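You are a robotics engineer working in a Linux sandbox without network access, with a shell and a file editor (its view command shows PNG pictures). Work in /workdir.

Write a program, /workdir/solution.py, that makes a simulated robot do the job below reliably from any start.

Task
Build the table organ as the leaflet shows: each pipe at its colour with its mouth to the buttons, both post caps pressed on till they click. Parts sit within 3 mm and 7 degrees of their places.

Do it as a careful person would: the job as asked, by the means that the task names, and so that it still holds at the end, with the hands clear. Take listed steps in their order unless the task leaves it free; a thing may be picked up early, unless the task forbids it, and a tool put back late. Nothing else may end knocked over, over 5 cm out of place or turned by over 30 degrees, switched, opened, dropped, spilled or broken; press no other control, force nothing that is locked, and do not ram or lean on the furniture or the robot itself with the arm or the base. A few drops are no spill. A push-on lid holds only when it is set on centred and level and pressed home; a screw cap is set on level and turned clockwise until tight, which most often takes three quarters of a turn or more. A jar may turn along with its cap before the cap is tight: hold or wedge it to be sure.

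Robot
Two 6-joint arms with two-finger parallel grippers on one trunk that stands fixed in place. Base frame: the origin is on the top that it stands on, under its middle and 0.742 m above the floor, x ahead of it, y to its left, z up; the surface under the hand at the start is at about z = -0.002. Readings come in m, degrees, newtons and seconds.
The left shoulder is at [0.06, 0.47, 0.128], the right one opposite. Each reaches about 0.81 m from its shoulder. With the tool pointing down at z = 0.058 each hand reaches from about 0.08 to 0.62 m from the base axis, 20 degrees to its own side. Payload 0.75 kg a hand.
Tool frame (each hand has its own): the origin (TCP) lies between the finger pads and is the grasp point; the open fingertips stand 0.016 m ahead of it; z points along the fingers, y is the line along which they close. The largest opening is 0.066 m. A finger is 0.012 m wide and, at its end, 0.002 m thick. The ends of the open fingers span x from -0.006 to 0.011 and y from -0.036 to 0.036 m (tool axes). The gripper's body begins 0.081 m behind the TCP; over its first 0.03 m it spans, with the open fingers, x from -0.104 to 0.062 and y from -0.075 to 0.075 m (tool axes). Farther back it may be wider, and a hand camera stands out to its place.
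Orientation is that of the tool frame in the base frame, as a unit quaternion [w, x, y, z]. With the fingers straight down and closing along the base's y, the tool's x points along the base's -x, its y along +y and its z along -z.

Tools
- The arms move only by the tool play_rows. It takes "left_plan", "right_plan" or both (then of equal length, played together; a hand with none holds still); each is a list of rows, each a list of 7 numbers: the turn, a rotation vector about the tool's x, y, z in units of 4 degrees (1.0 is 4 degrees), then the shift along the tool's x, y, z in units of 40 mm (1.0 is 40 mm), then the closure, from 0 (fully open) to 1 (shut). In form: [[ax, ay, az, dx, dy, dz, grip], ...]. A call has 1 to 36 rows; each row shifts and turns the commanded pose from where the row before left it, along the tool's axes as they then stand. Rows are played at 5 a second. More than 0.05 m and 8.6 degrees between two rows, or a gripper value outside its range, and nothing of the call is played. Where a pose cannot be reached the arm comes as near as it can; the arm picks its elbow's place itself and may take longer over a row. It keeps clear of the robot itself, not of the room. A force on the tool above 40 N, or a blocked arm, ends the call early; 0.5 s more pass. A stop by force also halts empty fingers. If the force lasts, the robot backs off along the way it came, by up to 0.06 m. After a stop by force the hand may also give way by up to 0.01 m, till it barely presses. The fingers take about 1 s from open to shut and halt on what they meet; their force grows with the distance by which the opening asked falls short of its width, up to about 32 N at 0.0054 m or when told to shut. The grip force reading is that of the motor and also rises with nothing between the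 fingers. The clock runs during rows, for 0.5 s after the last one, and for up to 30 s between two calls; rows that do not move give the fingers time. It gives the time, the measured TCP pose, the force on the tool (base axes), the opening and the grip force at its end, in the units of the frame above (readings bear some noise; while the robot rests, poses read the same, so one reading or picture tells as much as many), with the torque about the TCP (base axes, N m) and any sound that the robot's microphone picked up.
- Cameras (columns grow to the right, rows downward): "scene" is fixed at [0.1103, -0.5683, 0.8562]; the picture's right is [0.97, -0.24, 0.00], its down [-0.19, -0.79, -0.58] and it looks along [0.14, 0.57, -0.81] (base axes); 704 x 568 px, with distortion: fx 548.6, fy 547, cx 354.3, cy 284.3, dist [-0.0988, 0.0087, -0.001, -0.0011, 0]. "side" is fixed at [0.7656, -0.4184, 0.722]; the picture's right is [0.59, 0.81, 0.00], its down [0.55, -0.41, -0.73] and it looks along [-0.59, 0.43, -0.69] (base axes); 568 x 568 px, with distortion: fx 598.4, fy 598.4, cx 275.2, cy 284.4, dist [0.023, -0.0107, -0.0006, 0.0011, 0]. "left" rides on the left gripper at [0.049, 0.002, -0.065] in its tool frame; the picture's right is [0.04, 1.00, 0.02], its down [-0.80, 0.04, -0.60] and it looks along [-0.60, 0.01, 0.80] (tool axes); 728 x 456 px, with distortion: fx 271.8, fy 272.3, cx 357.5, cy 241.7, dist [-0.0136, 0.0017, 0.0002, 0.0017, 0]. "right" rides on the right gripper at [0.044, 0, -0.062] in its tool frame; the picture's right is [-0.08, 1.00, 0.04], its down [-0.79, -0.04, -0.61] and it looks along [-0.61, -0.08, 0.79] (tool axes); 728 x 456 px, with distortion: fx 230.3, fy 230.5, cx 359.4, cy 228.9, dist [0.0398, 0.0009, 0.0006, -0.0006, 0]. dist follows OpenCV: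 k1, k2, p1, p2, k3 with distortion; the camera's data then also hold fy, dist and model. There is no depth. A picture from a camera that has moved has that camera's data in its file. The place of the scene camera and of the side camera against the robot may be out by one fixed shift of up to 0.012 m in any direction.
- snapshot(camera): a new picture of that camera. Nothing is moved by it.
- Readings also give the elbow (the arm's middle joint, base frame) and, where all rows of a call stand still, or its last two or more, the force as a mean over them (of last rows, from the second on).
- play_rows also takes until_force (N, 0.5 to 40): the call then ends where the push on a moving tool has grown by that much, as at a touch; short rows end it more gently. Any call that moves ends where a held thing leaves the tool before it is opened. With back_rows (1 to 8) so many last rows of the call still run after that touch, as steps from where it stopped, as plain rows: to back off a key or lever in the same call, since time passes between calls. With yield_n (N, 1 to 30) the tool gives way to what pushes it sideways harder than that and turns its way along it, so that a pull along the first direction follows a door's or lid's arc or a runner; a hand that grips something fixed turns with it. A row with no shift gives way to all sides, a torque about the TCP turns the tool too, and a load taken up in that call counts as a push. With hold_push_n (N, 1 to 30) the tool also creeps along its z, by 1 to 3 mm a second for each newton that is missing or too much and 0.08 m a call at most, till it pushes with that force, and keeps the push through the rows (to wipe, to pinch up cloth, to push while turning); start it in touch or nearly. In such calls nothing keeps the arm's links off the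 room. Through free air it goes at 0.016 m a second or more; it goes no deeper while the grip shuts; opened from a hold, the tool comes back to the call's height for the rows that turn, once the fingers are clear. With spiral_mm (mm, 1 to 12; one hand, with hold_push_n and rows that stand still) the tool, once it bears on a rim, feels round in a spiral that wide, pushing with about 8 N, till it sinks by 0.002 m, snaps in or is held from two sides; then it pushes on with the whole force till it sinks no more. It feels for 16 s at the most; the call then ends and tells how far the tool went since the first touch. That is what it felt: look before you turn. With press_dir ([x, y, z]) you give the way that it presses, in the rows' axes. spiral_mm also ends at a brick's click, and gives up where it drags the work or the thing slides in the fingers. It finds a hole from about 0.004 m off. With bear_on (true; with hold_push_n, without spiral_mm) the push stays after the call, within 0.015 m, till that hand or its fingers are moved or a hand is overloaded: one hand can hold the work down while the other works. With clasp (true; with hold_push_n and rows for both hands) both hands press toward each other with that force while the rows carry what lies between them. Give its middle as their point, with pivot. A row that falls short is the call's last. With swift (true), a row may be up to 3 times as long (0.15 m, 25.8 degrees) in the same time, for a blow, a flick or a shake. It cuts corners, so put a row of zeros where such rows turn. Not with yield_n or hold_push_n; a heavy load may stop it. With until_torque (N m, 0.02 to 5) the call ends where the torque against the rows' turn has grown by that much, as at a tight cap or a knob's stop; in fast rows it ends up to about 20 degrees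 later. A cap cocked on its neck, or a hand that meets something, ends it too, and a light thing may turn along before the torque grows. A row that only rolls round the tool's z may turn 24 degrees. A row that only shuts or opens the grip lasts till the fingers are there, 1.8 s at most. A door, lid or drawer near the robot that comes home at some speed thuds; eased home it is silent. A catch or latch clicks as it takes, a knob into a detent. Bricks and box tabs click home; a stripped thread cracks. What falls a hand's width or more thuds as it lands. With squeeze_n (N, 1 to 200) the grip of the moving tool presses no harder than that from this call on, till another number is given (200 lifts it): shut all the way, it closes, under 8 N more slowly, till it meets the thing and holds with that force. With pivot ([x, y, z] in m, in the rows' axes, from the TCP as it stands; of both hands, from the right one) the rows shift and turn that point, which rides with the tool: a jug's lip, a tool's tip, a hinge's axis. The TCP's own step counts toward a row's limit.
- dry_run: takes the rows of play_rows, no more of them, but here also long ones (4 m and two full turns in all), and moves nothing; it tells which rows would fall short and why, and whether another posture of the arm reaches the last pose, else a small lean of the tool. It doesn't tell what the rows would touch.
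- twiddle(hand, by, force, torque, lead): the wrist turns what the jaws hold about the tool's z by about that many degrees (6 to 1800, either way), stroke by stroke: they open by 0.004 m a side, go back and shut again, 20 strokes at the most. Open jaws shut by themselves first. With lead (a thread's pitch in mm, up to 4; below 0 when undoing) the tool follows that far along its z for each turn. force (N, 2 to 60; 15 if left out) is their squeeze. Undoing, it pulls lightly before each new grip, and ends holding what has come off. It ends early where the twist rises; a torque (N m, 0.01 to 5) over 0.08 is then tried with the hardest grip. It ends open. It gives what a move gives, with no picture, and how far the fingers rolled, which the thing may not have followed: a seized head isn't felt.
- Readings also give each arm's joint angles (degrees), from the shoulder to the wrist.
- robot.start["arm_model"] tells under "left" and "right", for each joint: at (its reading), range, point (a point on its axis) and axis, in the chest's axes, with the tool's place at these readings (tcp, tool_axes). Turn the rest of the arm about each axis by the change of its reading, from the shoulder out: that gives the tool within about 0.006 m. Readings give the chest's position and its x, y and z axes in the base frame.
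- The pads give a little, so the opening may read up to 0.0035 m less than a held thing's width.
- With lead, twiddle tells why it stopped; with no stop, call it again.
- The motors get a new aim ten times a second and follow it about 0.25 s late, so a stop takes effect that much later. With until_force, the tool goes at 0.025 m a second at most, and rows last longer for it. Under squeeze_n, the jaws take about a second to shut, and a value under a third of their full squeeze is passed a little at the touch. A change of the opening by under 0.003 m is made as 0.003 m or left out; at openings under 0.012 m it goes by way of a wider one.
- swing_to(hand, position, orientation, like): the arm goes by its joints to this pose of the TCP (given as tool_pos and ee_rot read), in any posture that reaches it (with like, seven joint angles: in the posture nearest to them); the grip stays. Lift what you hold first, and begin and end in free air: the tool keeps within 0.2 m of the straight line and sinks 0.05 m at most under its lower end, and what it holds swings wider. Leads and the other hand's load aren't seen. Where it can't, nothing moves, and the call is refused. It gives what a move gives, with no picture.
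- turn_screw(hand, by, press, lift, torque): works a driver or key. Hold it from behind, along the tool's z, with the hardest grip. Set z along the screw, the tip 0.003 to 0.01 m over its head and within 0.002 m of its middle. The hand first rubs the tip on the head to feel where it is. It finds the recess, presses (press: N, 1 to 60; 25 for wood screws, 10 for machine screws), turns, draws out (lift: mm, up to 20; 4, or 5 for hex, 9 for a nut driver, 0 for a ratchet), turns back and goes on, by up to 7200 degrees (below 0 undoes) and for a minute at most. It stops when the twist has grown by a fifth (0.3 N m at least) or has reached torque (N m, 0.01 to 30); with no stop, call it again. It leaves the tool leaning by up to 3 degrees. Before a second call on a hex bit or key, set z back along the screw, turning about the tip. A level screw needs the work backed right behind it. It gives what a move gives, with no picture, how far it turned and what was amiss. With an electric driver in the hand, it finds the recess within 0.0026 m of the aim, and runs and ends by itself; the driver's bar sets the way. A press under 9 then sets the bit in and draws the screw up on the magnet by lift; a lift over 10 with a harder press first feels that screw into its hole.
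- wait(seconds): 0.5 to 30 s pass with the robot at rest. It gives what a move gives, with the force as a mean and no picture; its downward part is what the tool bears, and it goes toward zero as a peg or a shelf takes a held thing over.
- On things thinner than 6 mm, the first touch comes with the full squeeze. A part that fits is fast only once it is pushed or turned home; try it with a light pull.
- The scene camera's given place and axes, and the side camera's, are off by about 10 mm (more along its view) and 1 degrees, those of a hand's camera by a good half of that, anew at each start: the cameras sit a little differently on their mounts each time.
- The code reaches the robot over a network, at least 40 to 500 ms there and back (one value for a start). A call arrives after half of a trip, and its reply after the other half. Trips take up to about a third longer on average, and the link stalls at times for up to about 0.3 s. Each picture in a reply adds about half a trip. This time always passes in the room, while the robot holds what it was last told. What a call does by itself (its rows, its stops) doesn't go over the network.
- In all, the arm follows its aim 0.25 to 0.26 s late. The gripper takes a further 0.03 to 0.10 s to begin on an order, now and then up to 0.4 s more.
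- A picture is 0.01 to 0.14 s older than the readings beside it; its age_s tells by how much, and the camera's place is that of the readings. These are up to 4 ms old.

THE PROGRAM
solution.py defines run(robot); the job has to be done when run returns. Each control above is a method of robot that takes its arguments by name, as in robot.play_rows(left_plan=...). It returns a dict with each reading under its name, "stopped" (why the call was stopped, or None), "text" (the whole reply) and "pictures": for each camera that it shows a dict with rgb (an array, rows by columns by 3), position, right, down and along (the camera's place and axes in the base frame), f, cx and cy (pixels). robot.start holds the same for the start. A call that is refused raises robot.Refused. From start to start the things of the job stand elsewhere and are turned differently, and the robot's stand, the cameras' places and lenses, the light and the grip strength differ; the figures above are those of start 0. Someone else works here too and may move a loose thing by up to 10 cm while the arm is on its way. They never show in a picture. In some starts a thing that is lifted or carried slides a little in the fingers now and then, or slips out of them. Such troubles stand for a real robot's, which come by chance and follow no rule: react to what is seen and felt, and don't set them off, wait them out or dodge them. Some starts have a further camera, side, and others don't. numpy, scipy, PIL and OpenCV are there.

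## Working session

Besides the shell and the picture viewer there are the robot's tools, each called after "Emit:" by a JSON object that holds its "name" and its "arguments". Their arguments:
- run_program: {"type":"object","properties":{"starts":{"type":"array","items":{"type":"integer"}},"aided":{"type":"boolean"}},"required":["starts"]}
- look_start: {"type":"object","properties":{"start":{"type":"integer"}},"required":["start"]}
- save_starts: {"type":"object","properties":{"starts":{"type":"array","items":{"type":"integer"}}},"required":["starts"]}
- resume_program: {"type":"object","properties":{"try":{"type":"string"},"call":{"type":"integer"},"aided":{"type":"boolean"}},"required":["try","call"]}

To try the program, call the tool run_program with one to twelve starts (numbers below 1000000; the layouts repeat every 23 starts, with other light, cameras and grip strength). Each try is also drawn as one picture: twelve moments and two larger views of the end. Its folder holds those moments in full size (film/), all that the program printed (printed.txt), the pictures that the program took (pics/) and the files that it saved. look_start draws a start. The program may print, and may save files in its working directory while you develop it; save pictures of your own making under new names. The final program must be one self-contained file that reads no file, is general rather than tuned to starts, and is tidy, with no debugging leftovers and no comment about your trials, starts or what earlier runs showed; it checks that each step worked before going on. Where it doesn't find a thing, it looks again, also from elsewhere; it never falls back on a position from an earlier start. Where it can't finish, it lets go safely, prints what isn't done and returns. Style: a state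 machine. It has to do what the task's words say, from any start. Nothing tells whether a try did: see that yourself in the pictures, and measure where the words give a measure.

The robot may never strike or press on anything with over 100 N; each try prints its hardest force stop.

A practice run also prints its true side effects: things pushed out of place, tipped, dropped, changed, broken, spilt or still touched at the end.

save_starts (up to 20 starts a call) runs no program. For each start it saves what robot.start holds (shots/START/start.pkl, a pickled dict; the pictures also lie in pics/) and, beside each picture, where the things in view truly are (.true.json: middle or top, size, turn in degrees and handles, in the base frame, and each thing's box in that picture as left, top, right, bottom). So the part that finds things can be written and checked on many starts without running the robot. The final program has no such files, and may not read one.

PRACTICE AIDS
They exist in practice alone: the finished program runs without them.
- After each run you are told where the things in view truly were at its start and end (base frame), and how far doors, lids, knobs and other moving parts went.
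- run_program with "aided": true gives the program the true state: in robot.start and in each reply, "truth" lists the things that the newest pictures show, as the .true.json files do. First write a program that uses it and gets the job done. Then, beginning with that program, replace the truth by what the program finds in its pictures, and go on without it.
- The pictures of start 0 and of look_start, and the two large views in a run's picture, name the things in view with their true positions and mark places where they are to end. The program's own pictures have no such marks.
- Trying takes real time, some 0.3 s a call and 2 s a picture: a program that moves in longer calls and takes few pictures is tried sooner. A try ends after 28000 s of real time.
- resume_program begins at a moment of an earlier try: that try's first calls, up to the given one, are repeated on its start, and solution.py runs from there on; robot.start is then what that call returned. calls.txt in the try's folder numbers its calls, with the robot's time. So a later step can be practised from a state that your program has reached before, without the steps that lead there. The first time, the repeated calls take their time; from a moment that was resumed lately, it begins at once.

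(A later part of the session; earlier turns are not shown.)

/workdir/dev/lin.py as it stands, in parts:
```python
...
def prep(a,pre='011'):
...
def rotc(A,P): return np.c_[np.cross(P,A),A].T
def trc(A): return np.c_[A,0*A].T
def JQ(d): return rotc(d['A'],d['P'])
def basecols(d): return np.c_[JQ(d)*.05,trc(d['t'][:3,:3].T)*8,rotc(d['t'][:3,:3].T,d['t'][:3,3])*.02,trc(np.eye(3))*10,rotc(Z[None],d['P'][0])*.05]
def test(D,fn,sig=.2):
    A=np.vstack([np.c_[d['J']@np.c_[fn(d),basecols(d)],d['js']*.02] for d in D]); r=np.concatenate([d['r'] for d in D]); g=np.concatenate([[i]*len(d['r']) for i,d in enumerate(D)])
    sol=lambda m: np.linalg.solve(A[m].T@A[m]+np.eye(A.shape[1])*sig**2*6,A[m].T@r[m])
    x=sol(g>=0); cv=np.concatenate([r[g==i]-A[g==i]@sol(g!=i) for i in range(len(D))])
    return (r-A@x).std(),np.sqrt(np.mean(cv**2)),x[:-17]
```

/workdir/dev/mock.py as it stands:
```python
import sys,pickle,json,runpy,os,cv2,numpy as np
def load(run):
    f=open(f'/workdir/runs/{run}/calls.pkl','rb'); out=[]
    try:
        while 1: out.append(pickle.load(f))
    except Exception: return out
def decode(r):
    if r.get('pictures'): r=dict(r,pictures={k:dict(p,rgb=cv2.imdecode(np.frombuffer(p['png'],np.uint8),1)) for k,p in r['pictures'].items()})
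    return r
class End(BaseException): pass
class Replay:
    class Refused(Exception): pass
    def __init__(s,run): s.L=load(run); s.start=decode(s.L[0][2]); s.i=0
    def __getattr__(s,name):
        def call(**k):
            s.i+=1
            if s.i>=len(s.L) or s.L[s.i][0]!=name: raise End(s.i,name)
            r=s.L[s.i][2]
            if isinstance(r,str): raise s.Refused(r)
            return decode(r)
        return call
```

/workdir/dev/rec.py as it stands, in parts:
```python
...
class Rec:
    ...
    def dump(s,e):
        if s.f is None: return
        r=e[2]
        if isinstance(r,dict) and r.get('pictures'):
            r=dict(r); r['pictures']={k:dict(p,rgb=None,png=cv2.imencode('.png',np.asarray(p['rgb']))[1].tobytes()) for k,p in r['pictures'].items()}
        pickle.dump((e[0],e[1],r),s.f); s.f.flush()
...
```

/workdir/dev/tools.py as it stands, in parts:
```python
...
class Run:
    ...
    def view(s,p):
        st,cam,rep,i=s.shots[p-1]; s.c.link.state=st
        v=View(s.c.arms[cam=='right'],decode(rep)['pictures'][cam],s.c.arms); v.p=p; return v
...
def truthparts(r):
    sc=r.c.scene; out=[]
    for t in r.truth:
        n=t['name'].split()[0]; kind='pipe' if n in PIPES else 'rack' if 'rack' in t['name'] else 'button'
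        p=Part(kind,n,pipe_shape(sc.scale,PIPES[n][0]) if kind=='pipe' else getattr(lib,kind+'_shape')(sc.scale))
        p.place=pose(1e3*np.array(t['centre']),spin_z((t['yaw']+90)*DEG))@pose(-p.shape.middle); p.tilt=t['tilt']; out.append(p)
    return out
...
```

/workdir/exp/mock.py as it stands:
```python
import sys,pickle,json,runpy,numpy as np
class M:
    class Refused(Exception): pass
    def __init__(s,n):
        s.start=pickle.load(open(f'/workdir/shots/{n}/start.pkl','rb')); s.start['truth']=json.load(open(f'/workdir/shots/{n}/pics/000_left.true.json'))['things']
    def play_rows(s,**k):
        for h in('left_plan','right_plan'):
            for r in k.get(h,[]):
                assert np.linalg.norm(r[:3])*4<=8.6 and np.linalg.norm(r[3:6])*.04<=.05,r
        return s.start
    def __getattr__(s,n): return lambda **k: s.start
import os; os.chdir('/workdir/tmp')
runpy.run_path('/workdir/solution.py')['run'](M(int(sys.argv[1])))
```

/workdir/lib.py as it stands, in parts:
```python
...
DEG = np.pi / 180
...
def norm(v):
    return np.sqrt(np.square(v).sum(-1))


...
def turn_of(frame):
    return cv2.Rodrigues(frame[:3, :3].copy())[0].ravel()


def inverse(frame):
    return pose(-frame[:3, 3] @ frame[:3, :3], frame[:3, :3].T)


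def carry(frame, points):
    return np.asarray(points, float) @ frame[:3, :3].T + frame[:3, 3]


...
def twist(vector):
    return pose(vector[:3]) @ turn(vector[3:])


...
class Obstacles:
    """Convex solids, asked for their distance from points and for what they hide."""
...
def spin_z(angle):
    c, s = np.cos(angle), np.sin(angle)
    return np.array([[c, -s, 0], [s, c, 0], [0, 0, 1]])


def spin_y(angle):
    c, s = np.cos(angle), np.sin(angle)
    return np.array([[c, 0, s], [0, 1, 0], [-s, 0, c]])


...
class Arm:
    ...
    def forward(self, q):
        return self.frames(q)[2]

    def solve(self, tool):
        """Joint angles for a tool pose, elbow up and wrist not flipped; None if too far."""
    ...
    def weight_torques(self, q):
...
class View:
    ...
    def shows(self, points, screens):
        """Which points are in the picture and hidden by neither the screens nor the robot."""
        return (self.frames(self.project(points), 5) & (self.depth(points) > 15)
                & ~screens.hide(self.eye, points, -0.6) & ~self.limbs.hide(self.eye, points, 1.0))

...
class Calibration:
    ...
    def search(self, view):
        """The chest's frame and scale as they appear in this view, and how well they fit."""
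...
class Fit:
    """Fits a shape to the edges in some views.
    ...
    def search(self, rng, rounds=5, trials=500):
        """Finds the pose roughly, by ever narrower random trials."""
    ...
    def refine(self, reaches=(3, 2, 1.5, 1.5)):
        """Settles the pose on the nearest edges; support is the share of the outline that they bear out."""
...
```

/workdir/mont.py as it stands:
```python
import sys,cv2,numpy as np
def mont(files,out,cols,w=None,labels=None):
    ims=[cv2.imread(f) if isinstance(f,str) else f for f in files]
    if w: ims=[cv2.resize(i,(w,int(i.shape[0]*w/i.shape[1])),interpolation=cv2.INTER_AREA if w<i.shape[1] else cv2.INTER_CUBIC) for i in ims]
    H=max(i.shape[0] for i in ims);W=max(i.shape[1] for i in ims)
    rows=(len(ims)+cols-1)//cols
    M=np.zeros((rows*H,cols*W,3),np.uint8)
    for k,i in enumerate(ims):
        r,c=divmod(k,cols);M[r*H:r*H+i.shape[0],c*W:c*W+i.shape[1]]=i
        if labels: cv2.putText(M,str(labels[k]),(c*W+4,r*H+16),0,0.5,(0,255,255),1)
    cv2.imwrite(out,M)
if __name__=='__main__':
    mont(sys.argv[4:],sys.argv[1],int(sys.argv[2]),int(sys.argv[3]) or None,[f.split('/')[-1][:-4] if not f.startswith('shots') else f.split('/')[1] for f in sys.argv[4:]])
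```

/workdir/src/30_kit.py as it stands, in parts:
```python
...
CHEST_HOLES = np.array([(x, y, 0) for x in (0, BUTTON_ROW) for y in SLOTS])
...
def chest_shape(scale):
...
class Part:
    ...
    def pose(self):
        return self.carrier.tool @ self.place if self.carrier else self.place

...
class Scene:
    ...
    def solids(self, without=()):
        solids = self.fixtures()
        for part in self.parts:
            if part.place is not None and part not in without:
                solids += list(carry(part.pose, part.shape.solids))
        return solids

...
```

View /workdir/tmp/m.png

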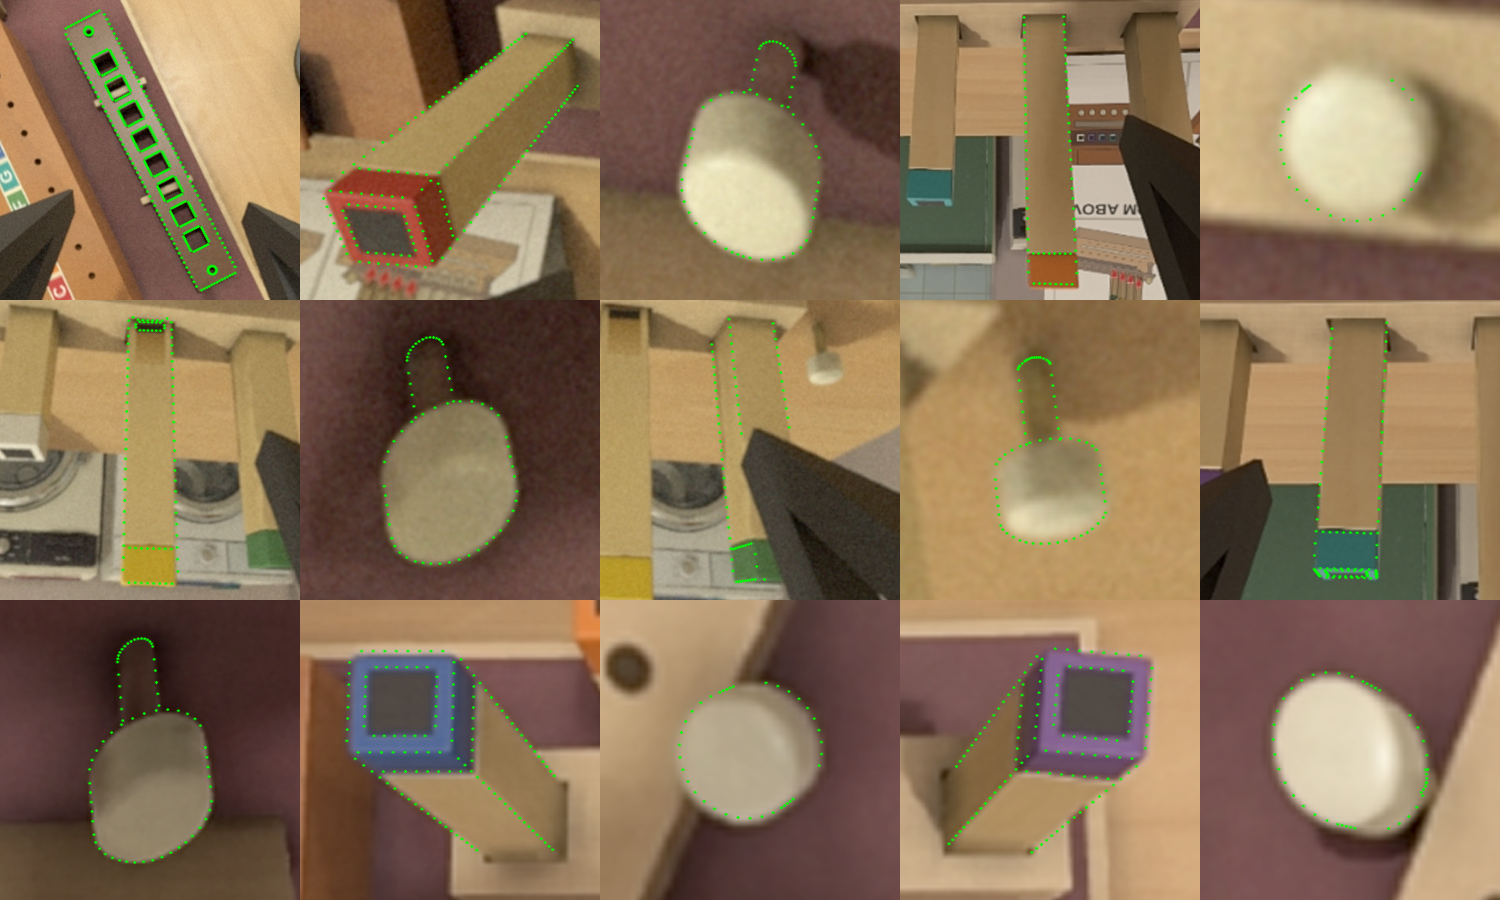

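```bash
cd /workdir; cat > tmp/t11.py <<'E'
from tools import *
out={}
for n in (2,3,6,8,9,15,19):
    r=Run(f'011_start{n}'); sc=r.c.scene; rng=np.random.default_rng(0); sc.parts=truthparts(r); V=[r.view(p) for p in range(3,len(r.shots)+1)]; ch=chest_shape(sc.scale); S0=Obstacles(sc.solids()); W=[]
    for v in V:
        f=Fit(ch,sc.chest,v.pose,[4]*3+[1.5*DEG]*3,[v],S0).refine((5,4,3,2,1.5,1.5))
        if f.count>330 and f.support>.55: v.pose=inverse(f.motion)@v.pose; v.eye=v.pose[:3,3]; v.f=f; W.append(v)
    A=[];B=[]
    for p in sc.parts:
        S=Obstacles(sc.solids([p])); P=carry(p.pose,p.shape.skin)
        vs=sorted([v for v in W if v.shows(P,S).mean()>.5],key=lambda v:norm(v.eye-p.middle))[:8]
        if len(vs)<3: continue
        f=Fit(p.shape,p.pose,pose(p.middle),[4,4,4]+[2*DEG]*3,vs,S).search(rng).refine()
        if f.support>.55: A.append(carry(f.pose,p.shape.middle)); B.append(p.middle)
    A=np.array(A);B=np.array(B); T=lambda x:pose(x[:3],spin_z(x[3])); x=least_squares(lambda x:(carry(T(x),A)-B).ravel(),np.zeros(4),loss='cauchy').x
    C=T(x)@sc.chest; print(n,len(A),'chest err',C[:3,3]-sc.chest[:3,3],round(x[3]/DEG,2),'res',np.median(np.abs(carry(T(x),A)-B),0),'scale',sc.scale,1e3*r.truth[0]['size'][0]/300)
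    out[n]=[dict(p=v.p,side=v.arm.side,q=v.read_joints,read=v.read_pose,true=T(x)@v.pose,mount=v.arm.mount,doubt=v.f.doubt,G=v.arm.weight_torques(v.read_joints)) for v in W]
pickle.dump(out,open('tmp/truecam.pkl','wb'))
for n,s in ((9,'left'),(2,'right')):
    for d in out[n]:
        if d['side']==s:
            R=d['read']@inverse(d['mount']); Tt=d['true']@inverse(d['mount']); e=inverse(R)@Tt
            print(d['p'],(d['q']/DEG).round(),'tool',e[:3,3].round(1),(turn_of(e)/DEG).round(1),'base',(Tt-R)[:3,3].round(1),(R[:3,:3]@turn_of(e)/DEG).round(1))
E
./py tmp/t11.py
```

```text
2 12 chest err [ 5.44  3.97 -0.29] 0.69 res [0.19 0.49 0.43] scale 0.9624994069398707 0.96
3 12 chest err [-1.44 -4.44  0.99] -0.61 res [0.32 0.25 0.71] scale 0.9569413469187383 0.9566666666666667
6 14 chest err [ 1.59  2.64 -1.11] 0.36 res [0.22 0.29 0.35] scale 0.96529734216078 0.9633333333333334
8 15 chest err [1.67 1.28 0.64] 0.24 res [0.29 0.17 0.94] scale 0.950867551437983 0.95
9 14 chest err [ 2.28 -2.78  0.77] -0.72 res [0.26 0.25 0.62] scale 0.9583842891812111 0.9566666666666667
15 16 chest err [4.79 0.44 1.71] 0.03 res [0.33 0.22 0.38] scale 0.9300812789813628 0.93
19 13 chest err [-6.77 -2.    0.61] -0.34 res [0.17 0.28 0.45] scale 0.9535933141815381 0.95
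3 [-61.  14.  68.   3.  82. -62.] tool [-6.2 12.8  3.8] [-1.4  5.8 -3.1] base [ 6.8 11.9 -5.3] [0.9 6.3 2. ]
4 [-83.   0. 106.  48.  57.  -3.] tool [24.5  5.1 15.2] [ 2.9  4.4 -4.6] base [ 19.7  18.9 -10.6] [0.7 3.7 5.8]
5 [-85.  -8. 144. 115.  36.  47.] tool [  4.3 -34.7  10. ] [ 4.4  1.1 -5.4] base [33.8 13.5  1.8] [-3.2  1.6  6.1]
6 [-53.  -9. 116. -12.  29. 165.] tool [ -1.2 -12.1   5.1] [-1.6 -2.6 -5.8] base [ 7.8  6.1 -8.8] [-1.7  5.9  2.2]
7 [ -44.   -7.  119.  -40.   32. -136.] tool [-0.6 -6.7  2.1] [-3.8  0.2 -5.5] base [ 6.1  1.8 -2.9] [-3.   5.9  1.1]
8 [-70.  39.  34.  20.  98. 147.] tool [ -3.6 -13.6   9.5] [-1.8 -4.8 -1.8] base [ 7.4 13.3 -7.5] [0.3 5.1 2. ]
9 [-80.  45.  49.  45.  94.  38.] tool [14.3 -4.3 19.5] [ 5.8  0.7 -1.8] base [14.  18.5 -8. ] [0.7 3.9 4.7]
10 [-54.  50.  27. -12.  94.   7.] tool [ 7.8  9.1 -2.4] [ 3.6  2.8 -1.9] base [ 4.6 11.3 -0.6] [0.9 4.8 0.7]
11 [ -62.   48.   28.   -0.   93. -151.] tool [-13.8  -4.8   1.9] [-5.4 -0.5 -2. ] base [ 5.2 13.2 -3.8] [0.4 5.7 1.1]
12 [-60.  26.  79.   6.  57.  58.] tool [13.6 -1.7  5.2] [ 3.9 -0.7 -4.5] base [ 6.8 11.2 -6.6] [0.4 4.7 3.7]
13 [-81.  25.  86.  49.  49. 142.] tool [-18.  -20.8  13.9] [-0.7 -4.8 -5.1] base [22.  19.4 -9.4] [0.3 4.4 5.4]
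14 [ -77.   10.  108.   51.   41. -159.] tool [-28.1   6.3  13. ] [-4.3 -2.2 -5.4] base [22.1 20.6 -9.4] [0.5 4.  6.1]
15 [ -48.    2.  133. -116.   20.  -93.] tool [17.4 -3.4  2.4] [-3.4  2.2 -5.7] base [16.1 -2.3  7.4] [-5.5  3.6  2.4]
37 [-46.  -5. 102.   6.  95.  17.] tool [5.5 1.8 2.8] [ 5.   2.7 -2. ] base [-1.   6.2 -1.4] [0.3 5.1 3.2]
38 [-36.  -6.  98.   2.  88. -34.] tool [1.7 5.  4.1] [ 1.1  5.5 -2.7] base [-1.4  5.2 -4. ] [-0.9  5.5  2.8]
41 [ -7.   8.  79.  -8. 107.  -6.] tool [-0.  -1.6 -0.6] [ 3.   4.2 -1.2] base [ 0.1 -1.6  0.8] [-2.4  4.5  1.5]
16 [61. 15. 67. -3. 83. 62.] tool [ -5.9 -12.3   3. ] [ 5.  -0.3 -0.2] base [  6.4 -11.6  -4.4] [-5.  -0.2 -0.7]
17 [ 17.  11. 107.  65.  74.  15.] tool [  5.1 -10.1   4.8] [ 5.1  3.8 -0.1] base [-10.5  -0.7  -6.4] [-2.3  2.5  5.5]
18 [  50.   -7.  122.   42.   15. -155.] tool [-5.2  4.5  7.7] [-2.9 -3.3 -3.1] base [-2.1  4.2 -9.2] [-3.8  0.7  3.7]
19 [  75.   -9.  138. -121.   18.  -70.] tool [12.1 11.   5.9] [-2.3  3.  -2.8] base [11.9  7.1 10.5] [ 1.4 -4.4  0.4]
20 [ 58. -16. 125.   2.  20. 162.] tool [-7.8  0.8  7.3] [ 1.  -3.6 -2.8] base [  3.1  -0.6 -10.2] [-4.4  0.   1.7]
21 [  72.   40.   30.  -14.   93. -160.] tool [-0.6 11.2  4.5] [-4.7 -2.   0.5] base [ 9.2 -7.1 -3.2] [-4.2 -1.9 -2.3]
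22 [ 46.  46.  33.  18. 106. -59.] tool [14.8 -1.9  1.3] [-1.9  6.   1.7] base [  5.6 -13.   -4.9] [-6.6  0.   0.1]
24 [ 80.  19.  94. -41.  46. 157.] tool [-10.    4.1   5.6] [-0.8 -3.5 -2.2] base [11.3 -4.3 -1.2] [-2.9 -3.1 -0.4]
25 [ 81.  21.  93. -50.  65. -77.] tool [17.4  2.8  3.9] [-2.9  4.5 -1.4] base [15.2 -3.   9.4] [-2.9 -4.5 -1.3]
26 [  57.   18.   81.   -0.   62. -136.] tool [ 6.1 10.2  4.5] [-5.4 -0.2 -1.5] base [ 9.1 -7.2 -5.1] [-5.4 -1.3  0.2]
27 [ 48.  -2. 123.  40.  21.  27.] tool [ 9.1 -8.4  6.2] [ 3.   4.3 -2.9] base [ -7.7   0.3 -11.5] [-3.3  2.   4.6]
28 [ 52.   6. 125. 123.  14.  97.] tool [ -1.6 -13.1   7.3] [ 3.5 -1.9 -3. ] base [-4.7 13.9  3.5] [ 1.1 -1.   4.8]
31 [  44.  -29.  126.  -18.   51. -141.] tool [6.  9.8 6.2] [-4.6 -0.7 -2.1] base [10.5 -7.3 -2.4] [-5.  -0.4 -0.8]
33 [  35.   -2.   86.    1.   73. -157.] tool [3.4 7.8 5.2] [-4.9 -1.7 -0.9] base [ 6.6 -5.7 -4.9] [-5.2  0.6 -0.7]
```

```bash
cd /workdir; cat > tmp/t12.py <<'E'
from tools import *
out=pickle.load(open('tmp/truecam.pkl','rb')); c=Run('011_start9').c
for n in out:
  for arm in c.arms:
    D=[d for d in out[n] if d['side']==arm.side]
    def dq(m): return np.array([(arm.solve(d['true']@inverse(d['mount']@twist(m)))-arm.solve(d['read']@inverse(d['mount']))+np.pi)%(2*np.pi)-np.pi for d in D])/DEG
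    def res(m): e=dq(m); return np.r_[((e-e.mean(0))*[1,1,.7,.3,.5,.3]).ravel(),m[:3]/50,m[3:]/DEG/10]
    m=least_squares(res,np.zeros(6),loss='cauchy',f_scale=.2,x_scale=[1,1,1,.01,.01,.01]).x; e=dq(m)
    print(n,arm.side[0],'mount',m[:3].round(1),(m[3:]/DEG).round(1),'off',e.mean(0),'sd',e.std(0))
    if (n,arm.side) in ((9,'left'),(2,'right'),(19,'right')):
        for d,x in zip(D,e): print('   ',d['p'],(d['q']/DEG).round(),x)
E
./py tmp/t12.py
```

```text
2 l mount [-0.  -0.5  3.8] [-0.2 -0.  -0. ] off [ 0.04 -0.18  0.05 -0.09 -0.05  0.34] sd [0.11 0.09 0.18 0.19 0.21 0.21]
2 r mount [-4.9  3.4 -4.3] [ 0.3 -0.5 -0.2] off [-0.39  2.56 -2.41 -3.77  3.71  0.11] sd [0.88 0.56 1.09 2.04 1.08 1.97]
    16 [61. 15. 67. -3. 83. 62.] [-0.12  2.47 -2.37 -2.64  3.57 -0.25]
    17 [ 17.  11. 107.  65.  74.  15.] [ 1.63  2.52 -3.13 -3.12  3.65  1.85]
    18 [  50.   -7.  122.   42.   15. -155.] [-0.38  2.92 -2.19 -3.3   4.41 -0.49]
    19 [  75.   -9.  138. -121.   18.  -70.] [-2.14  2.02 -1.76 -9.01  2.38  4.73]
    20 [ 58. -16. 125.   2.  20. 162.] [-1.22  2.99 -2.17  0.11  3.08 -3.91]
    21 [  72.   40.   30.  -14.   93. -160.] [-0.41  3.77 -5.53 -4.02  5.6  -0.95]
    22 [ 46.  46.  33.  18. 106. -59.] [ 0.51  2.61 -3.53 -3.59  5.81  1.23]
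    24 [ 80.  19.  94. -41.  46. 157.] [-0.85  2.   -1.95 -3.49  2.45 -0.67]
    25 [ 81.  21.  93. -50.  65. -77.] [-1.02  1.24 -0.9  -3.84  3.3  -0.38]
    26 [  57.   18.   81.   -0.   62. -136.] [-0.17  2.35 -2.17 -4.28  4.26  0.05]
    27 [ 48.  -2. 123.  40.  21.  27.] [ 0.15  2.85 -2.57 -1.08  4.4  -2.  ]
    28 [ 52.   6. 125. 123.  14.  97.] [-0.42  2.78 -2.53 -6.1   3.75  2.43]
    31 [  44.  -29.  126.  -18.   51. -141.] [-1.23  2.8  -1.07 -3.94  1.98 -0.39]
    33 [  35.   -2.   86.    1.   73. -157.] [ 0.22  2.57 -1.88 -4.42  3.3   0.35]
3 l mount [ 1.6  0.8 -1.6] [0.1 0.2 0. ] off [ 0.15  0.93 -1.17  0.75  1.45 -2.56] sd [0.27 0.33 0.7  0.64 0.55 0.72]
3 r mount [-7.6  4.3  8.3] [0.7 0.1 0.3] off [ 1.22 -0.55  1.2  -0.93 -2.46  6.34] sd [0.27 0.66 0.89 0.94 0.99 0.98]
6 l mount [-0.3 -1.   0.8] [-0.2 -0.1 -0. ] off [-1.82 -0.1   0.19  3.72 -1.13  2.76] sd [0.16 0.36 0.53 0.61 0.53 0.63]
6 r mount [  2.2  -2.1 -10.7] [-0.1 -0.2 -0.3] off [-0.11  0.76 -1.05 -0.98  1.36 -0.95] sd [0.34 0.46 1.   0.88 0.67 0.94]
8 l mount [  1.9   1.5 -12.7] [-0.   0.2  0.1] off [ 0.83  0.   -0.13 -1.64  0.47  4.12] sd [0.19 0.24 0.45 0.38 0.42 0.45]
8 r mount [2.9 0.1 5.4] [-0.3 -0.6 -0.6] off [-1.18  0.8  -0.98  1.5   2.14 -0.58] sd [0.24 0.3  0.58 0.82 0.43 0.86]
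9 l mount [-0.7  4.7 -1.4] [-0.3  0.7  0.5] off [ 3.28  1.2  -0.6  -4.26  2.3   0.15] sd [0.98 0.78 0.87 2.01 1.14 1.74]
    3 [-61.  14.  68.   3.  82. -62.] [ 3.46  0.69  0.25 -5.9   2.33  0.85]
    4 [-83.   0. 106.  48.  57.  -3.] [ 4.87  0.07  0.56 -5.1   0.63  1.26]
    5 [-85.  -8. 144. 115.  36.  47.] [ 5.78  0.87 -0.61  2.13  1.13 -5.02]
    6 [-53.  -9. 116. -12.  29. 165.] [ 3.3   2.25 -1.14 -7.31  1.92  3.1 ]
    7 [ -44.   -7.  119.  -40.   32. -136.] [ 2.59  2.46 -1.37 -7.21  2.66  2.65]
    8 [-70.  39.  34.  20.  98. 147.] [ 2.96  0.95 -0.68 -3.82  2.19  0.29]
    9 [-80.  45.  49.  45.  94.  38.] [ 3.53 -0.52  1.05 -4.27  2.01 -0.04]
    10 [-54.  50.  27. -12.  94.   7.] [ 2.31  1.59 -1.79 -4.35  4.31 -0.17]
    11 [ -62.   48.   28.   -0.   93. -151.] [ 2.37  1.24 -1.13 -4.28  2.41 -0.01]
    12 [-60.  26.  79.   6.  57.  58.] [ 2.93  1.45 -1.1  -4.47  3.28  0.58]
    13 [-81.  25.  86.  49.  49. 142.] [ 3.54  0.73 -0.77 -4.18  1.3   0.18]
    14 [ -77.   10.  108.   51.   41. -159.] [ 3.92  0.84 -0.01 -3.74 -0.01 -0.14]
    15 [ -48.    2.  133. -116.   20.  -93.] [ 2.73  2.37 -2.32 -2.96  4.07 -1.53]
    37 [-46.  -5. 102.   6.  95.  17.] [ 3.58  1.28 -0.07 -3.91  3.12  0.9 ]
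    38 [-36.  -6.  98.   2.  88. -34.] [ 3.05  1.13  0.36 -4.7   2.18  0.4 ]
    41 [ -7.   8.  79.  -8. 107.  -6.] [ 1.56  1.77 -0.82 -4.07  3.29 -0.95]Traceback (most recent call last):
  File "/workdir/tmp/t12.py", line 8, in <module>
    m=least_squares(res,np.zeros(6),loss='cauchy',f_scale=.2,x_scale=[1,1,1,.01,.01,.01]).x; e=dq(m)
      ~~~~~~~~~~~~~^^^^^^^^^^^^^^^^^^^^^^^^^^^^^^^^^^^^^^^^^^^^^^^^^^^^^^^^^^^^^^^^^^^^^^
    return func(*args, **kwargs)
    vector_fun = VectorFunction(
        fun_wrapped,
    ...<6 lines>...
        workers=workers
    )
    self._update_fun()
    ~~~~~~~~~~~~~~~~^^
    self.f = self.fun_wrapped(xp_copy(self.x))
             ~~~~~~~~~~~~~~~~^^^^^^^^^^^^^^^^^
    return np.atleast_1d(self.fun(x))
                         ~~~~~~~~^^^
    return self.f(x, *self.args, **self.kwargs)
           ~~~~~~^^^^^^^^^^^^^^^^^^^^^^^^^^^^^^
  File "/workdir/tmp/t12.py", line 7, in res
    def res(m): e=dq(m); return np.r_[((e-e.mean(0))*[1,1,.7,.3,.5,.3]).ravel(),m[:3]/50,m[3:]/DEG/10]
                  ~~^^^
  File "/workdir/tmp/t12.py", line 6, in dq
    def dq(m): return np.array([(arm.solve(d['true']@inverse(d['mount']@twist(m)))-arm.solve(d['read']@inverse(d['mount']))+np.pi)%(2*np.pi)-np.pi for d in D])/DEG
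                                 ~~~~~~~~~~~~~~~~~~~~~~~~~~~~~~~~~~~~~~~~~~~~~~~~~^~~~~~~~~~~~~~~~~~~~~~~~~~~~~~~~~~~~~~~~~
TypeError: unsupported operand type(s) for -: 'NoneType' and 'float'
```

```bash
cd /workdir; cat > tmp/t13.py <<'E'
from lin import *
def geo(d):
    q=d['q']; o=[]
    for F in (pose(d['P'][0]),pose(d['P'][0],spin_z(q[0])),d['u'],pose(d['P'][2],d['u'][:3,:3]@spin_y(q[2])),pose(d['P'][4],d['fo'][:3,:3]),pose(d['P'][4],d['fo'][:3,:3]@spin_y(q[4]))):
        o+=[trc(F[:3,:3].T)*4,rotc(F[:3,:3].T,F[:3,3])*.02]
    return o
fam=dict(gain=lambda d:JQ(d)*d['q']*.03,sin=lambda d:np.c_[JQ(d)*np.sin(d['q']),JQ(d)*np.cos(d['q'])]*.03,sin2=lambda d:np.c_[JQ(d)*np.sin(2*d['q']),JQ(d)*np.cos(2*d['q'])]*.01,
 sag=lambda d:JQ(d)*d['G']*[0,.002,.004,.02,.02,.05],sgn=lambda d:JQ(d)*np.sign(d['G'])*.005,geoT=lambda d:np.hstack(geo(d)[::2]),geoR=lambda d:np.hstack(geo(d)[1::2]),
 camR=lambda d:rotc(np.eye(3),carry(d['t'],(50,0,-65)))*.02,tipR=lambda d:rotc(np.eye(3),d['t'][:3,3])*.02,tau=lambda d:JQ(d)*d['tau']*.003)
DD=[prep('9l')+prep('9l','012')[::3],prep('2r'),prep('3r'),prep('19r'),prep('8l')]
R=[]
for k in (1,2,3):
    R=[(ks,np.array([test(D,lambda d:np.hstack([fam[f](d) for f in ks]),.15)[:2] for D in DD])) for ks in itertools.combinations(fam,k)]
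    for ks,v in sorted(R,key=lambda e:e[1][:2,0].sum())[:10 if k==1 else 5]: print(ks,v[:,0],v[:,1])
E
time ./py tmp/t13.py
```

```text
('sin2',) [0.45 0.78 0.39 0.3  0.25] [0.77 1.95 0.74 0.68 0.38]
('sin',) [0.43 0.82 0.38 0.29 0.25] [0.78 1.96 0.86 0.65 0.34]
('gain',) [0.5  0.96 0.41 0.33 0.26] [0.8  1.92 0.73 0.61 0.33]
('geoT',) [0.49 0.96 0.4  0.29 0.24] [0.81 2.44 0.7  0.63 0.32]
('geoR',) [0.54 0.91 0.28 0.3  0.26] [1.13 1.93 0.58 0.68 0.39]
('sag',) [0.52 0.94 0.42 0.33 0.27] [0.82 1.8  0.81 0.63 0.35]
('camR',) [0.57 1.   0.39 0.3  0.27] [0.96 1.82 0.59 0.52 0.36]
('tipR',) [0.57 1.07 0.36 0.29 0.27] [0.98 2.   0.6  0.51 0.37]
('tau',) [0.61 1.14 0.41 0.32 0.28] [1.03 2.16 0.64 0.64 0.38]
('sgn',) [0.65 1.11 0.41 0.35 0.28] [1.01 1.93 0.6  0.6  0.36]
('sin', 'geoR') [0.26 0.47 0.19 0.22 0.23] [0.6  1.47 0.76 0.92 0.41]
('sin2', 'geoR') [0.36 0.43 0.2  0.24 0.23] [1.05 1.58 0.69 1.07 0.45]
('sin', 'sin2') [0.37 0.56 0.33 0.26 0.24] [2.07 1.81 1.27 1.19 0.58]
('sin2', 'geoT') [0.43 0.55 0.33 0.23 0.23] [0.84 1.73 1.07 0.88 0.39]
('sin', 'geoT') [0.41 0.59 0.34 0.25 0.23] [0.85 1.74 1.02 0.89 0.35]
('sin', 'sin2', 'geoR') [0.24 0.25 0.11 0.14 0.22] [2.09 1.39 0.74 0.96 0.76]
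('gain', 'sin', 'geoR') [0.25 0.34 0.13 0.18 0.23] [0.66 1.28 0.61 1.03 0.58]
('gain', 'sin2', 'geoR') [0.29 0.34 0.12 0.18 0.23] [1.21 1.7  0.68 1.18 0.72]
('sin', 'geoT', 'geoR') [0.24 0.43 0.16 0.2  0.21] [0.55 1.78 0.79 1.24 0.41]
('sin', 'sag', 'geoR') [0.25 0.42 0.17 0.2  0.22] [0.61 1.56 1.05 1.27 0.43]
real	0m7.235s
user	0m6.867s
sys	0m0.306s
```

```bash
cd /workdir; cat > tmp/t14.py <<'E'
from tools import *
out=pickle.load(open('tmp/truecam.pkl','rb')); c=Run('011_start9').c
for n in out:
  for arm in c.arms:
    D=[d for d in out[n] if d['side']==arm.side]
    def err(x):
        o=[]
        for d in D:
            M=arm.forward(d['q']+x[:6]*DEG)@inverse(arm.forward(d['q']))@d['read']@twist(np.r_[x[6:9],x[9:12]*DEG])
            o.append(np.r_[(d['true']-M)[:3,3],turn_of(d['true']@inverse(M))/DEG])
        return np.array(o)
    xr=least_squares(lambda x:np.r_[err(x)[:,3:].ravel(),x*.01],np.zeros(12)).x; xp=least_squares(lambda x:np.r_[err(x)[:,:3].ravel(),x*.05],np.zeros(12)).x
    print(n,arm.side[0],'ROT',xr[:6].round(1),xr[9:].round(1),err(xr)[:,3:].std().round(2),'POS',xp[:6].round(1),xp[6:9].round(1),err(xp)[:,:3].std().round(2))
    if (n,arm.side) in ((9,'left'),(2,'right')):
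        for d,a,b in zip(D,err(xr),err(xp)): print('   ',d['p'],(d['q']/DEG).round(),a[3:],b[:3].round(1))
E
./py tmp/t14.py
```

```text
2 l ROT [-0.2 -0.3  0.1 -0.   0.1 -5.4] [-0.3 -3.1  4.6] 0.09 POS [-0.  -0.1 -0.  -0.   0.1  2.8] [-2.2 -0.   3.8] 0.38
2 r ROT [ 0.9  0.3  0.2 -3.7  3.8 -4.9] [ 0.8 -3.7  4.6] 0.16 POS [-0.2  0.9 -1.2 -2.6  3.   2.2] [-3.7 -2.8  1.9] 1.92
    16 [61. 15. 67. -3. 83. 62.] [0.13 0.22 0.08] [1.2 0.6 1.7]
    17 [ 17.  11. 107.  65.  74.  15.] [-0.17 -0.35  0.05] [1.8 2.9 0.4]
    18 [  50.   -7.  122.   42.   15. -155.] [-0.04 -0.03  0.2 ] [ 0.   0.9 -2.8]
    19 [  75.   -9.  138. -121.   18.  -70.] [ 0.07  0.17 -0.05] [ 2.1 -3.8  0.5]
    20 [ 58. -16. 125.   2.  20. 162.] [0.06 0.39 0.23] [ 1.3 -0.4 -3.4]
    21 [  72.   40.   30.  -14.   93. -160.] [-0.04  0.18 -0.09] [0.9 2.  1.6]
    22 [ 46.  46.  33.  18. 106. -59.] [-0.06 -0.12 -0.34] [1.4 2.3 4.9]
    24 [ 80.  19.  94. -41.  46. 157.] [-0.03  0.19 -0.1 ] [ 0.4 -1.7 -0.2]
    25 [ 81.  21.  93. -50.  65. -77.] [-0.17  0.24 -0.18] [ 0.7 -0.1  3.6]
    26 [  57.   18.   81.   -0.   62. -136.] [-0.12 -0.14  0.  ] [1.3 1.3 1. ]
    27 [ 48.  -2. 123.  40.  21.  27.] [0.12 0.07 0.15] [-2.2 -1.7 -0.8]
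    28 [ 52.   6. 125. 123.  14.  97.] [-0.18 -0.08  0.05] [-1.4  0.7 -1.9]
    31 [  44.  -29.  126.  -18.   51. -141.] [-0.09 -0.14 -0.02] [ 3.2  1.2 -1.7]
    33 [  35.   -2.   86.    1.   73. -157.] [-0.1  -0.31  0.02] [ 2.4  4.3 -0. ]
3 l ROT [-0.5  0.1 -0.2  0.9  1.5 -0.8] [-0.1  1.5 -2. ] 0.16 POS [ 0.   0.3 -0.7  1.2  1.2 -5. ] [ 3.1 -1.   0.7] 0.95
3 r ROT [-0.3  0.1  0.4 -0.8 -2.5  7.1] [ 0.7  1.  -1.6] 0.18 POS [  0.9  -0.2   0.8  -0.3  -2.2 -13.3] [5.  3.8 5.6] 1.54
6 l ROT [-1.   0.3 -0.   3.7 -1.1 -3.1] [-0.2 -3.9  5.3] 0.11 POS [-1.7  0.   0.2  3.6 -1.   2.4] [-0.9 -0.8  0.3] 0.85
6 r ROT [ 0.7 -0.7  0.6 -1.1  1.3  1.2] [-0.3  0.9 -1.3] 0.11 POS [ 0.1 -0.1 -0.3 -1.3  0.9  6.3] [-4.6 -4.1 -6.1] 1.09
8 l ROT [ 0.4  0.4 -0.7 -1.6  0.5 -1.5] [-0.  -3.1  4.1] 0.15 POS [ 0.7  0.  -0.2 -1.6  0.5  2.8] [  3.5   1.9 -12.4] 0.78
8 r ROT [-0.5  0.   0.   1.3  2.1 -1.2] [-0.2 -1.1  0.6] 0.07 POS [-1.1  0.2 -0.5  1.5  1.9  3.5] [ 0.2 -1.2  8.2] 0.75
9 l ROT [ 0.9 -0.  -0.2 -4.3  3.3  2.2] [ 0.6  2.5 -2.8] 0.2 POS [ 2.9  0.3 -0.8 -4.2  3.1 17.1] [-17.3   3.3   6.9] 2.61
    3 [-61.  14.  68.   3.  82. -62.] [-0.16  0.32  0.13] [1.4 1.7 0.9]
    4 [-83.   0. 106.  48.  57.  -3.] [-0.15  0.18 -0.1 ] [ 4.6  5.5 -0.4]
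    5 [-85.  -8. 144. 115.  36.  47.] [-0.17  0.04 -0.13] [4.  4.8 1. ]
    6 [-53.  -9. 116. -12.  29. 165.] [-0.37 -0.18 -0.21] [ 2.2 -1.1 -3. ]
    7 [ -44.   -7.  119.  -40.   32. -136.] [-0.22 -0.26 -0.04] [ 1.1 -1.9 -3. ]
    8 [-70.  39.  34.  20.  98. 147.] [0.15 0.05 0.11] [-0.  -3.   1.8]
    9 [-80.  45.  49.  45.  94.  38.] [0.   0.53 0.14] [0.7 1.1 4.1]
    10 [-54.  50.  27. -12.  94.   7.] [ 0.04 -0.38 -0.01] [-2.1 -1.2  1.4]
    11 [ -62.   48.   28.   -0.   93. -151.] [ 0.11 -0.19 -0.09] [-3.3 -3.7  0.6]
    12 [-60.  26.  79.   6.  57.  58.] [-0.14 -0.09 -0.14] [-0.1 -0.1 -0. ]
    13 [-81.  25.  86.  49.  49. 142.] [0.13 0.32 0.08] [-1.   0.6  2.5]
    14 [ -77.   10.  108.   51.   41. -159.] [ 0.04 -0.09 -0.01] [-0.7  2.5 -0.1]
    15 [ -48.    2.  133. -116.   20.  -93.] [ 0.28 -0.09 -0.19] [ 0.2 -1.5 -2.1]
    37 [-46.  -5. 102.   6.  95.  17.] [0.17 0.47 0.16] [5.7 0.9 1.1]
    38 [-36.  -6.  98.   2.  88. -34.] [ 0.12 -0.05  0.2 ] [ 2.7 -0.4 -1.4]
    41 [ -7.   8.  79.  -8. 107.  -6.] [0.42 0.23 0.08] [ 6.7 -6.2 -0.2]
9 r ROT [-0.1  0.1 -0.1  0.  -0.5  0.5] [0.1 0.1 0. ] 0.07 POS [ 0.3  0.1 -0.   0.  -0.3  6.1] [-1.9 -5.3 -7.4] 0.66
15 l ROT [ 0.  -0.5  0.3  0.1  1.5  1.5] [-0.3  1.9 -2.5] 0.1 POS [ 0.4  0.5 -0.7 -0.3  1.3  1.2] [-1.5 -2.4 14.4] 0.61
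15 r ROT [-0.2 -0.1  0.3 -0.3  1.1 -0.2] [-0.  -0.6  0.2] 0.11 POS [-0.5  0.2 -0.4  0.   1.   1. ] [-2.1  0.3  1.9] 0.81
19 l ROT [ 0.4 -0.2 -0.1 -1.1 -0.3  0.8] [-0.2  1.5 -2.5] 0.08 POS [ 0.1  0.1 -0.1 -1.   0.1  1.1] [-2.4  2.8 -9.1] 0.75
19 r ROT [ 0.   0.2 -0.2 -0.4 -2.1 -1.1] [ 0.3  0.2 -1.1] 0.1 POS [ 0.9  0.   0.2 -0.7 -1.1  6.3] [-1.   4.8  4.2] 1.42
```

```bash
cd /workdir; python3 - <<'E'
s=open('tmp/t13.py').read()
s=s.replace("DD=[","""aff=lambda v:np.hstack([trc(np.eye(3))*a for a in v])
fam.update(posJ=lambda d:trc(np.cross(d['A'],d['t'][:3,3]-d['P']))*.05,affp=lambda d:aff((d['t'][:3,3]-(350,0,150))*.05),affz=lambda d:aff(d['t'][:3,2]*10),afffy=lambda d:aff(d['fo'][:3,1]*10),afffz=lambda d:aff(d['fo'][:3,2]*10),
 affx=lambda d:aff(np.r_[d['t'][:3,0],d['t'][:3,1]]*5),const=lambda d:aff([300.]),wide=lambda d:basecols(d)*20)
for k in ('tau','sgn','sin2','camR'): del fam[k]
DD=[""").replace("for k in (1,2,3)","for k in (1,2)")
open('tmp/t15.py','w').write(s)
E
./py tmp/t15.py
```

```text
('afffy',) [0.46 0.76 0.34 0.27 0.27] [0.89 1.9  0.68 0.62 0.43]
('sin',) [0.43 0.82 0.38 0.29 0.25] [0.78 1.96 0.86 0.65 0.34]
('affx',) [0.45 0.88 0.37 0.27 0.25] [0.91 3.45 1.17 1.34 0.46]
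('affz',) [0.56 0.87 0.4  0.29 0.27] [1.17 1.77 0.63 0.67 0.43]
('afffz',) [0.47 0.96 0.35 0.27 0.25] [0.85 2.18 0.75 0.6  0.34]
('gain',) [0.5  0.96 0.41 0.33 0.26] [0.8  1.92 0.73 0.61 0.33]
('geoT',) [0.49 0.96 0.4  0.29 0.24] [0.81 2.44 0.7  0.63 0.32]
('geoR',) [0.54 0.91 0.28 0.3  0.26] [1.13 1.93 0.58 0.68 0.39]
('sag',) [0.52 0.94 0.42 0.33 0.27] [0.82 1.8  0.81 0.63 0.35]
('affp',) [0.54 0.93 0.4  0.29 0.26] [1.03 2.13 0.71 0.6  0.36]
('sin', 'geoR') [0.26 0.47 0.19 0.22 0.23] [0.6  1.47 0.76 0.92 0.41]
('affz', 'affx') [0.36 0.49 0.31 0.16 0.23] [1.04 3.75 1.47 1.17 0.5 ]
('sin', 'affx') [0.34 0.57 0.28 0.19 0.22] [1.04 3.3  1.62 1.57 0.53]
('geoR', 'afffy') [0.32 0.59 0.23 0.23 0.24] [0.79 1.93 0.78 0.77 0.46]
('afffy', 'affx') [0.35 0.59 0.24 0.15 0.23] [0.98 5.35 1.03 1.47 0.73]
```

```bash
cd /workdir; cat > tmp/t16.py <<'E'
from tools import *
for n,side in ((9,'left'),(2,'right'),(9,'right')):
    r=Run(f'011_start{n}'); V=[(r.view(p),h,px) for p,h,px in pickle.load(open(f'/workdir/runs/{r.run}/sight.pkl','rb')) if r.shots[p-1][1]==side and len(h)>9]; v=V[0][0]
    K=np.array([[v.focal[0],0,v.centre[0]],[0,v.focal[1],v.centre[1]],[0,0,1]])
    e,K2,d,_,_=cv2.calibrateCamera([CHEST_HOLES[h].astype('f4') for _,h,_ in V],[px.astype('f4') for _,_,px in V],(728,456),K.copy(),v.distortion.copy(),flags=cv2.CALIB_USE_INTRINSIC_GUESS|cv2.CALIB_FIX_K3|cv2.CALIB_FIX_K2)
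    print(n,side,e,K[[0,1,0,1],[0,1,2,2]],K2[[0,1,0,1],[0,1,2,2]],v.distortion*100,d.ravel()*100,v.arm.mount_error[:3],v.arm.mount_error[3:]/DEG)
    st=[s[0] for s in r.shots]; print(np.array([np.r_[1e3*np.array(s['chest position']),1e3*np.ravel(s['chest axes'])[[1,2,5]]] for s in st[2:10]]).T)
print(r.L[0][2]['arm_model']['left'])
E
./py tmp/t16.py
```

```text
9 left 0.09782162347590002 [286.5 285.8 362.1 232.8] [285.94 285.41 362.6  232.87] [ 4.38 -2.35 -0.07 -0.02  0.  ] [ 4.35 -2.35 -0.09  0.03  0.  ] [-0.71 -0.93  4.86] [0.37 0.67 0.35]
[[  0.    0.    0.    0.    0.    0.    0.    0. ]
 [ -0.1  -0.1  -0.1  -0.1  -0.1  -0.1  -0.1  -0.1]
 [127.9 127.9 127.9 127.9 127.9 127.9 127.9 127.9]
 [  0.    0.    0.    0.    0.    0.    0.    0. ]
 [  0.    0.    0.    0.    0.    0.    0.    0. ]
 [  0.    0.    0.    0.    0.    0.    0.    0. ]]
2 right 0.09365201178854879 [278.  278.7 375.2 219.5] [278.17 278.61 375.28 219.52] [ 1.01 -1.07 -0.06 -0.15  0.  ] [ 0.94 -1.07 -0.13 -0.14  0.  ] [-1.9  -1.9  -1.77] [0.35 0.07 0.36]
[[  0.    0.    0.    0.    0.    0.    0.    0. ]
 [ -0.1  -0.1  -0.1  -0.1  -0.1  -0.1  -0.1  -0.1]
 [128.3 128.3 128.3 128.3 128.3 128.3 128.3 128.3]
 [  0.    0.    0.    0.    0.    0.    0.    0. ]
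 [  0.    0.    0.    0.    0.    0.    0.    0. ]
 [  0.    0.    0.    0.    0.    0.    0.    0. ]]
9 right 0.09214823917050616 [282.  281.  362.4 232. ] [282.18 281.03 362.16 232.42] [3.6  0.19 0.19 0.04 0.  ] [3.45 0.19 0.18 0.04 0.  ] [ 3.86 -5.58 -7.6 ] [-0.01  0.29 -0.08]
[[  0.    0.    0.    0.    0.    0.    0.    0. ]
 [ -0.1  -0.1  -0.1  -0.1  -0.1  -0.1  -0.1  -0.1]
 [127.9 127.9 127.9 127.9 127.9 127.9 127.9 127.9]
 [  0.    0.    0.    0.    0.    0.    0.    0. ]
 [  0.    0.    0.    0.    0.    0.    0.    0. ]
 [  0.    0.    0.    0.    0.    0.    0.    0. ]]
{'at': [52.01, 17.21, 0.0, 66.66, 0.04, 97.56, 51.66], 'range': [[-175.0, 175.0], [-104.0, 70.0], [0.0, 0.0], [2.0, 178.0], [-175.0, 175.0], [-105.0, 126.0], [-175.0, 175.0]], 'point': [[0.06, 0.47, -0.048], [0.06, 0.47, 0.0], [0.06, 0.47, 0.0], [0.1496, 0.3552, 0.269], [0.272, 0.1985, 0.2903], [0.3332, 0.1201, 0.301], [0.3316, 0.1221, 0.1963]], 'axis': [[0.0, 0.0, -1.0], [0.7881, 0.6155, 0.0], [0.0, 0.0, 0.0], [0.7881, 0.6155, 0.0], [-0.612, 0.7836, -0.1068], [0.7882, 0.6155, -0.0007], [0.0159, -0.0192, 0.9997]], 'slides': [False, False, False, False, False, False, False], 'tcp': [0.3301, 0.124, 0.1013], 'tool_axes': [[-0.9999, 0.0052, 0.0152], [0.0055, 0.9998, 0.0192], [-0.0151, 0.0192, -0.9997]]}
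```

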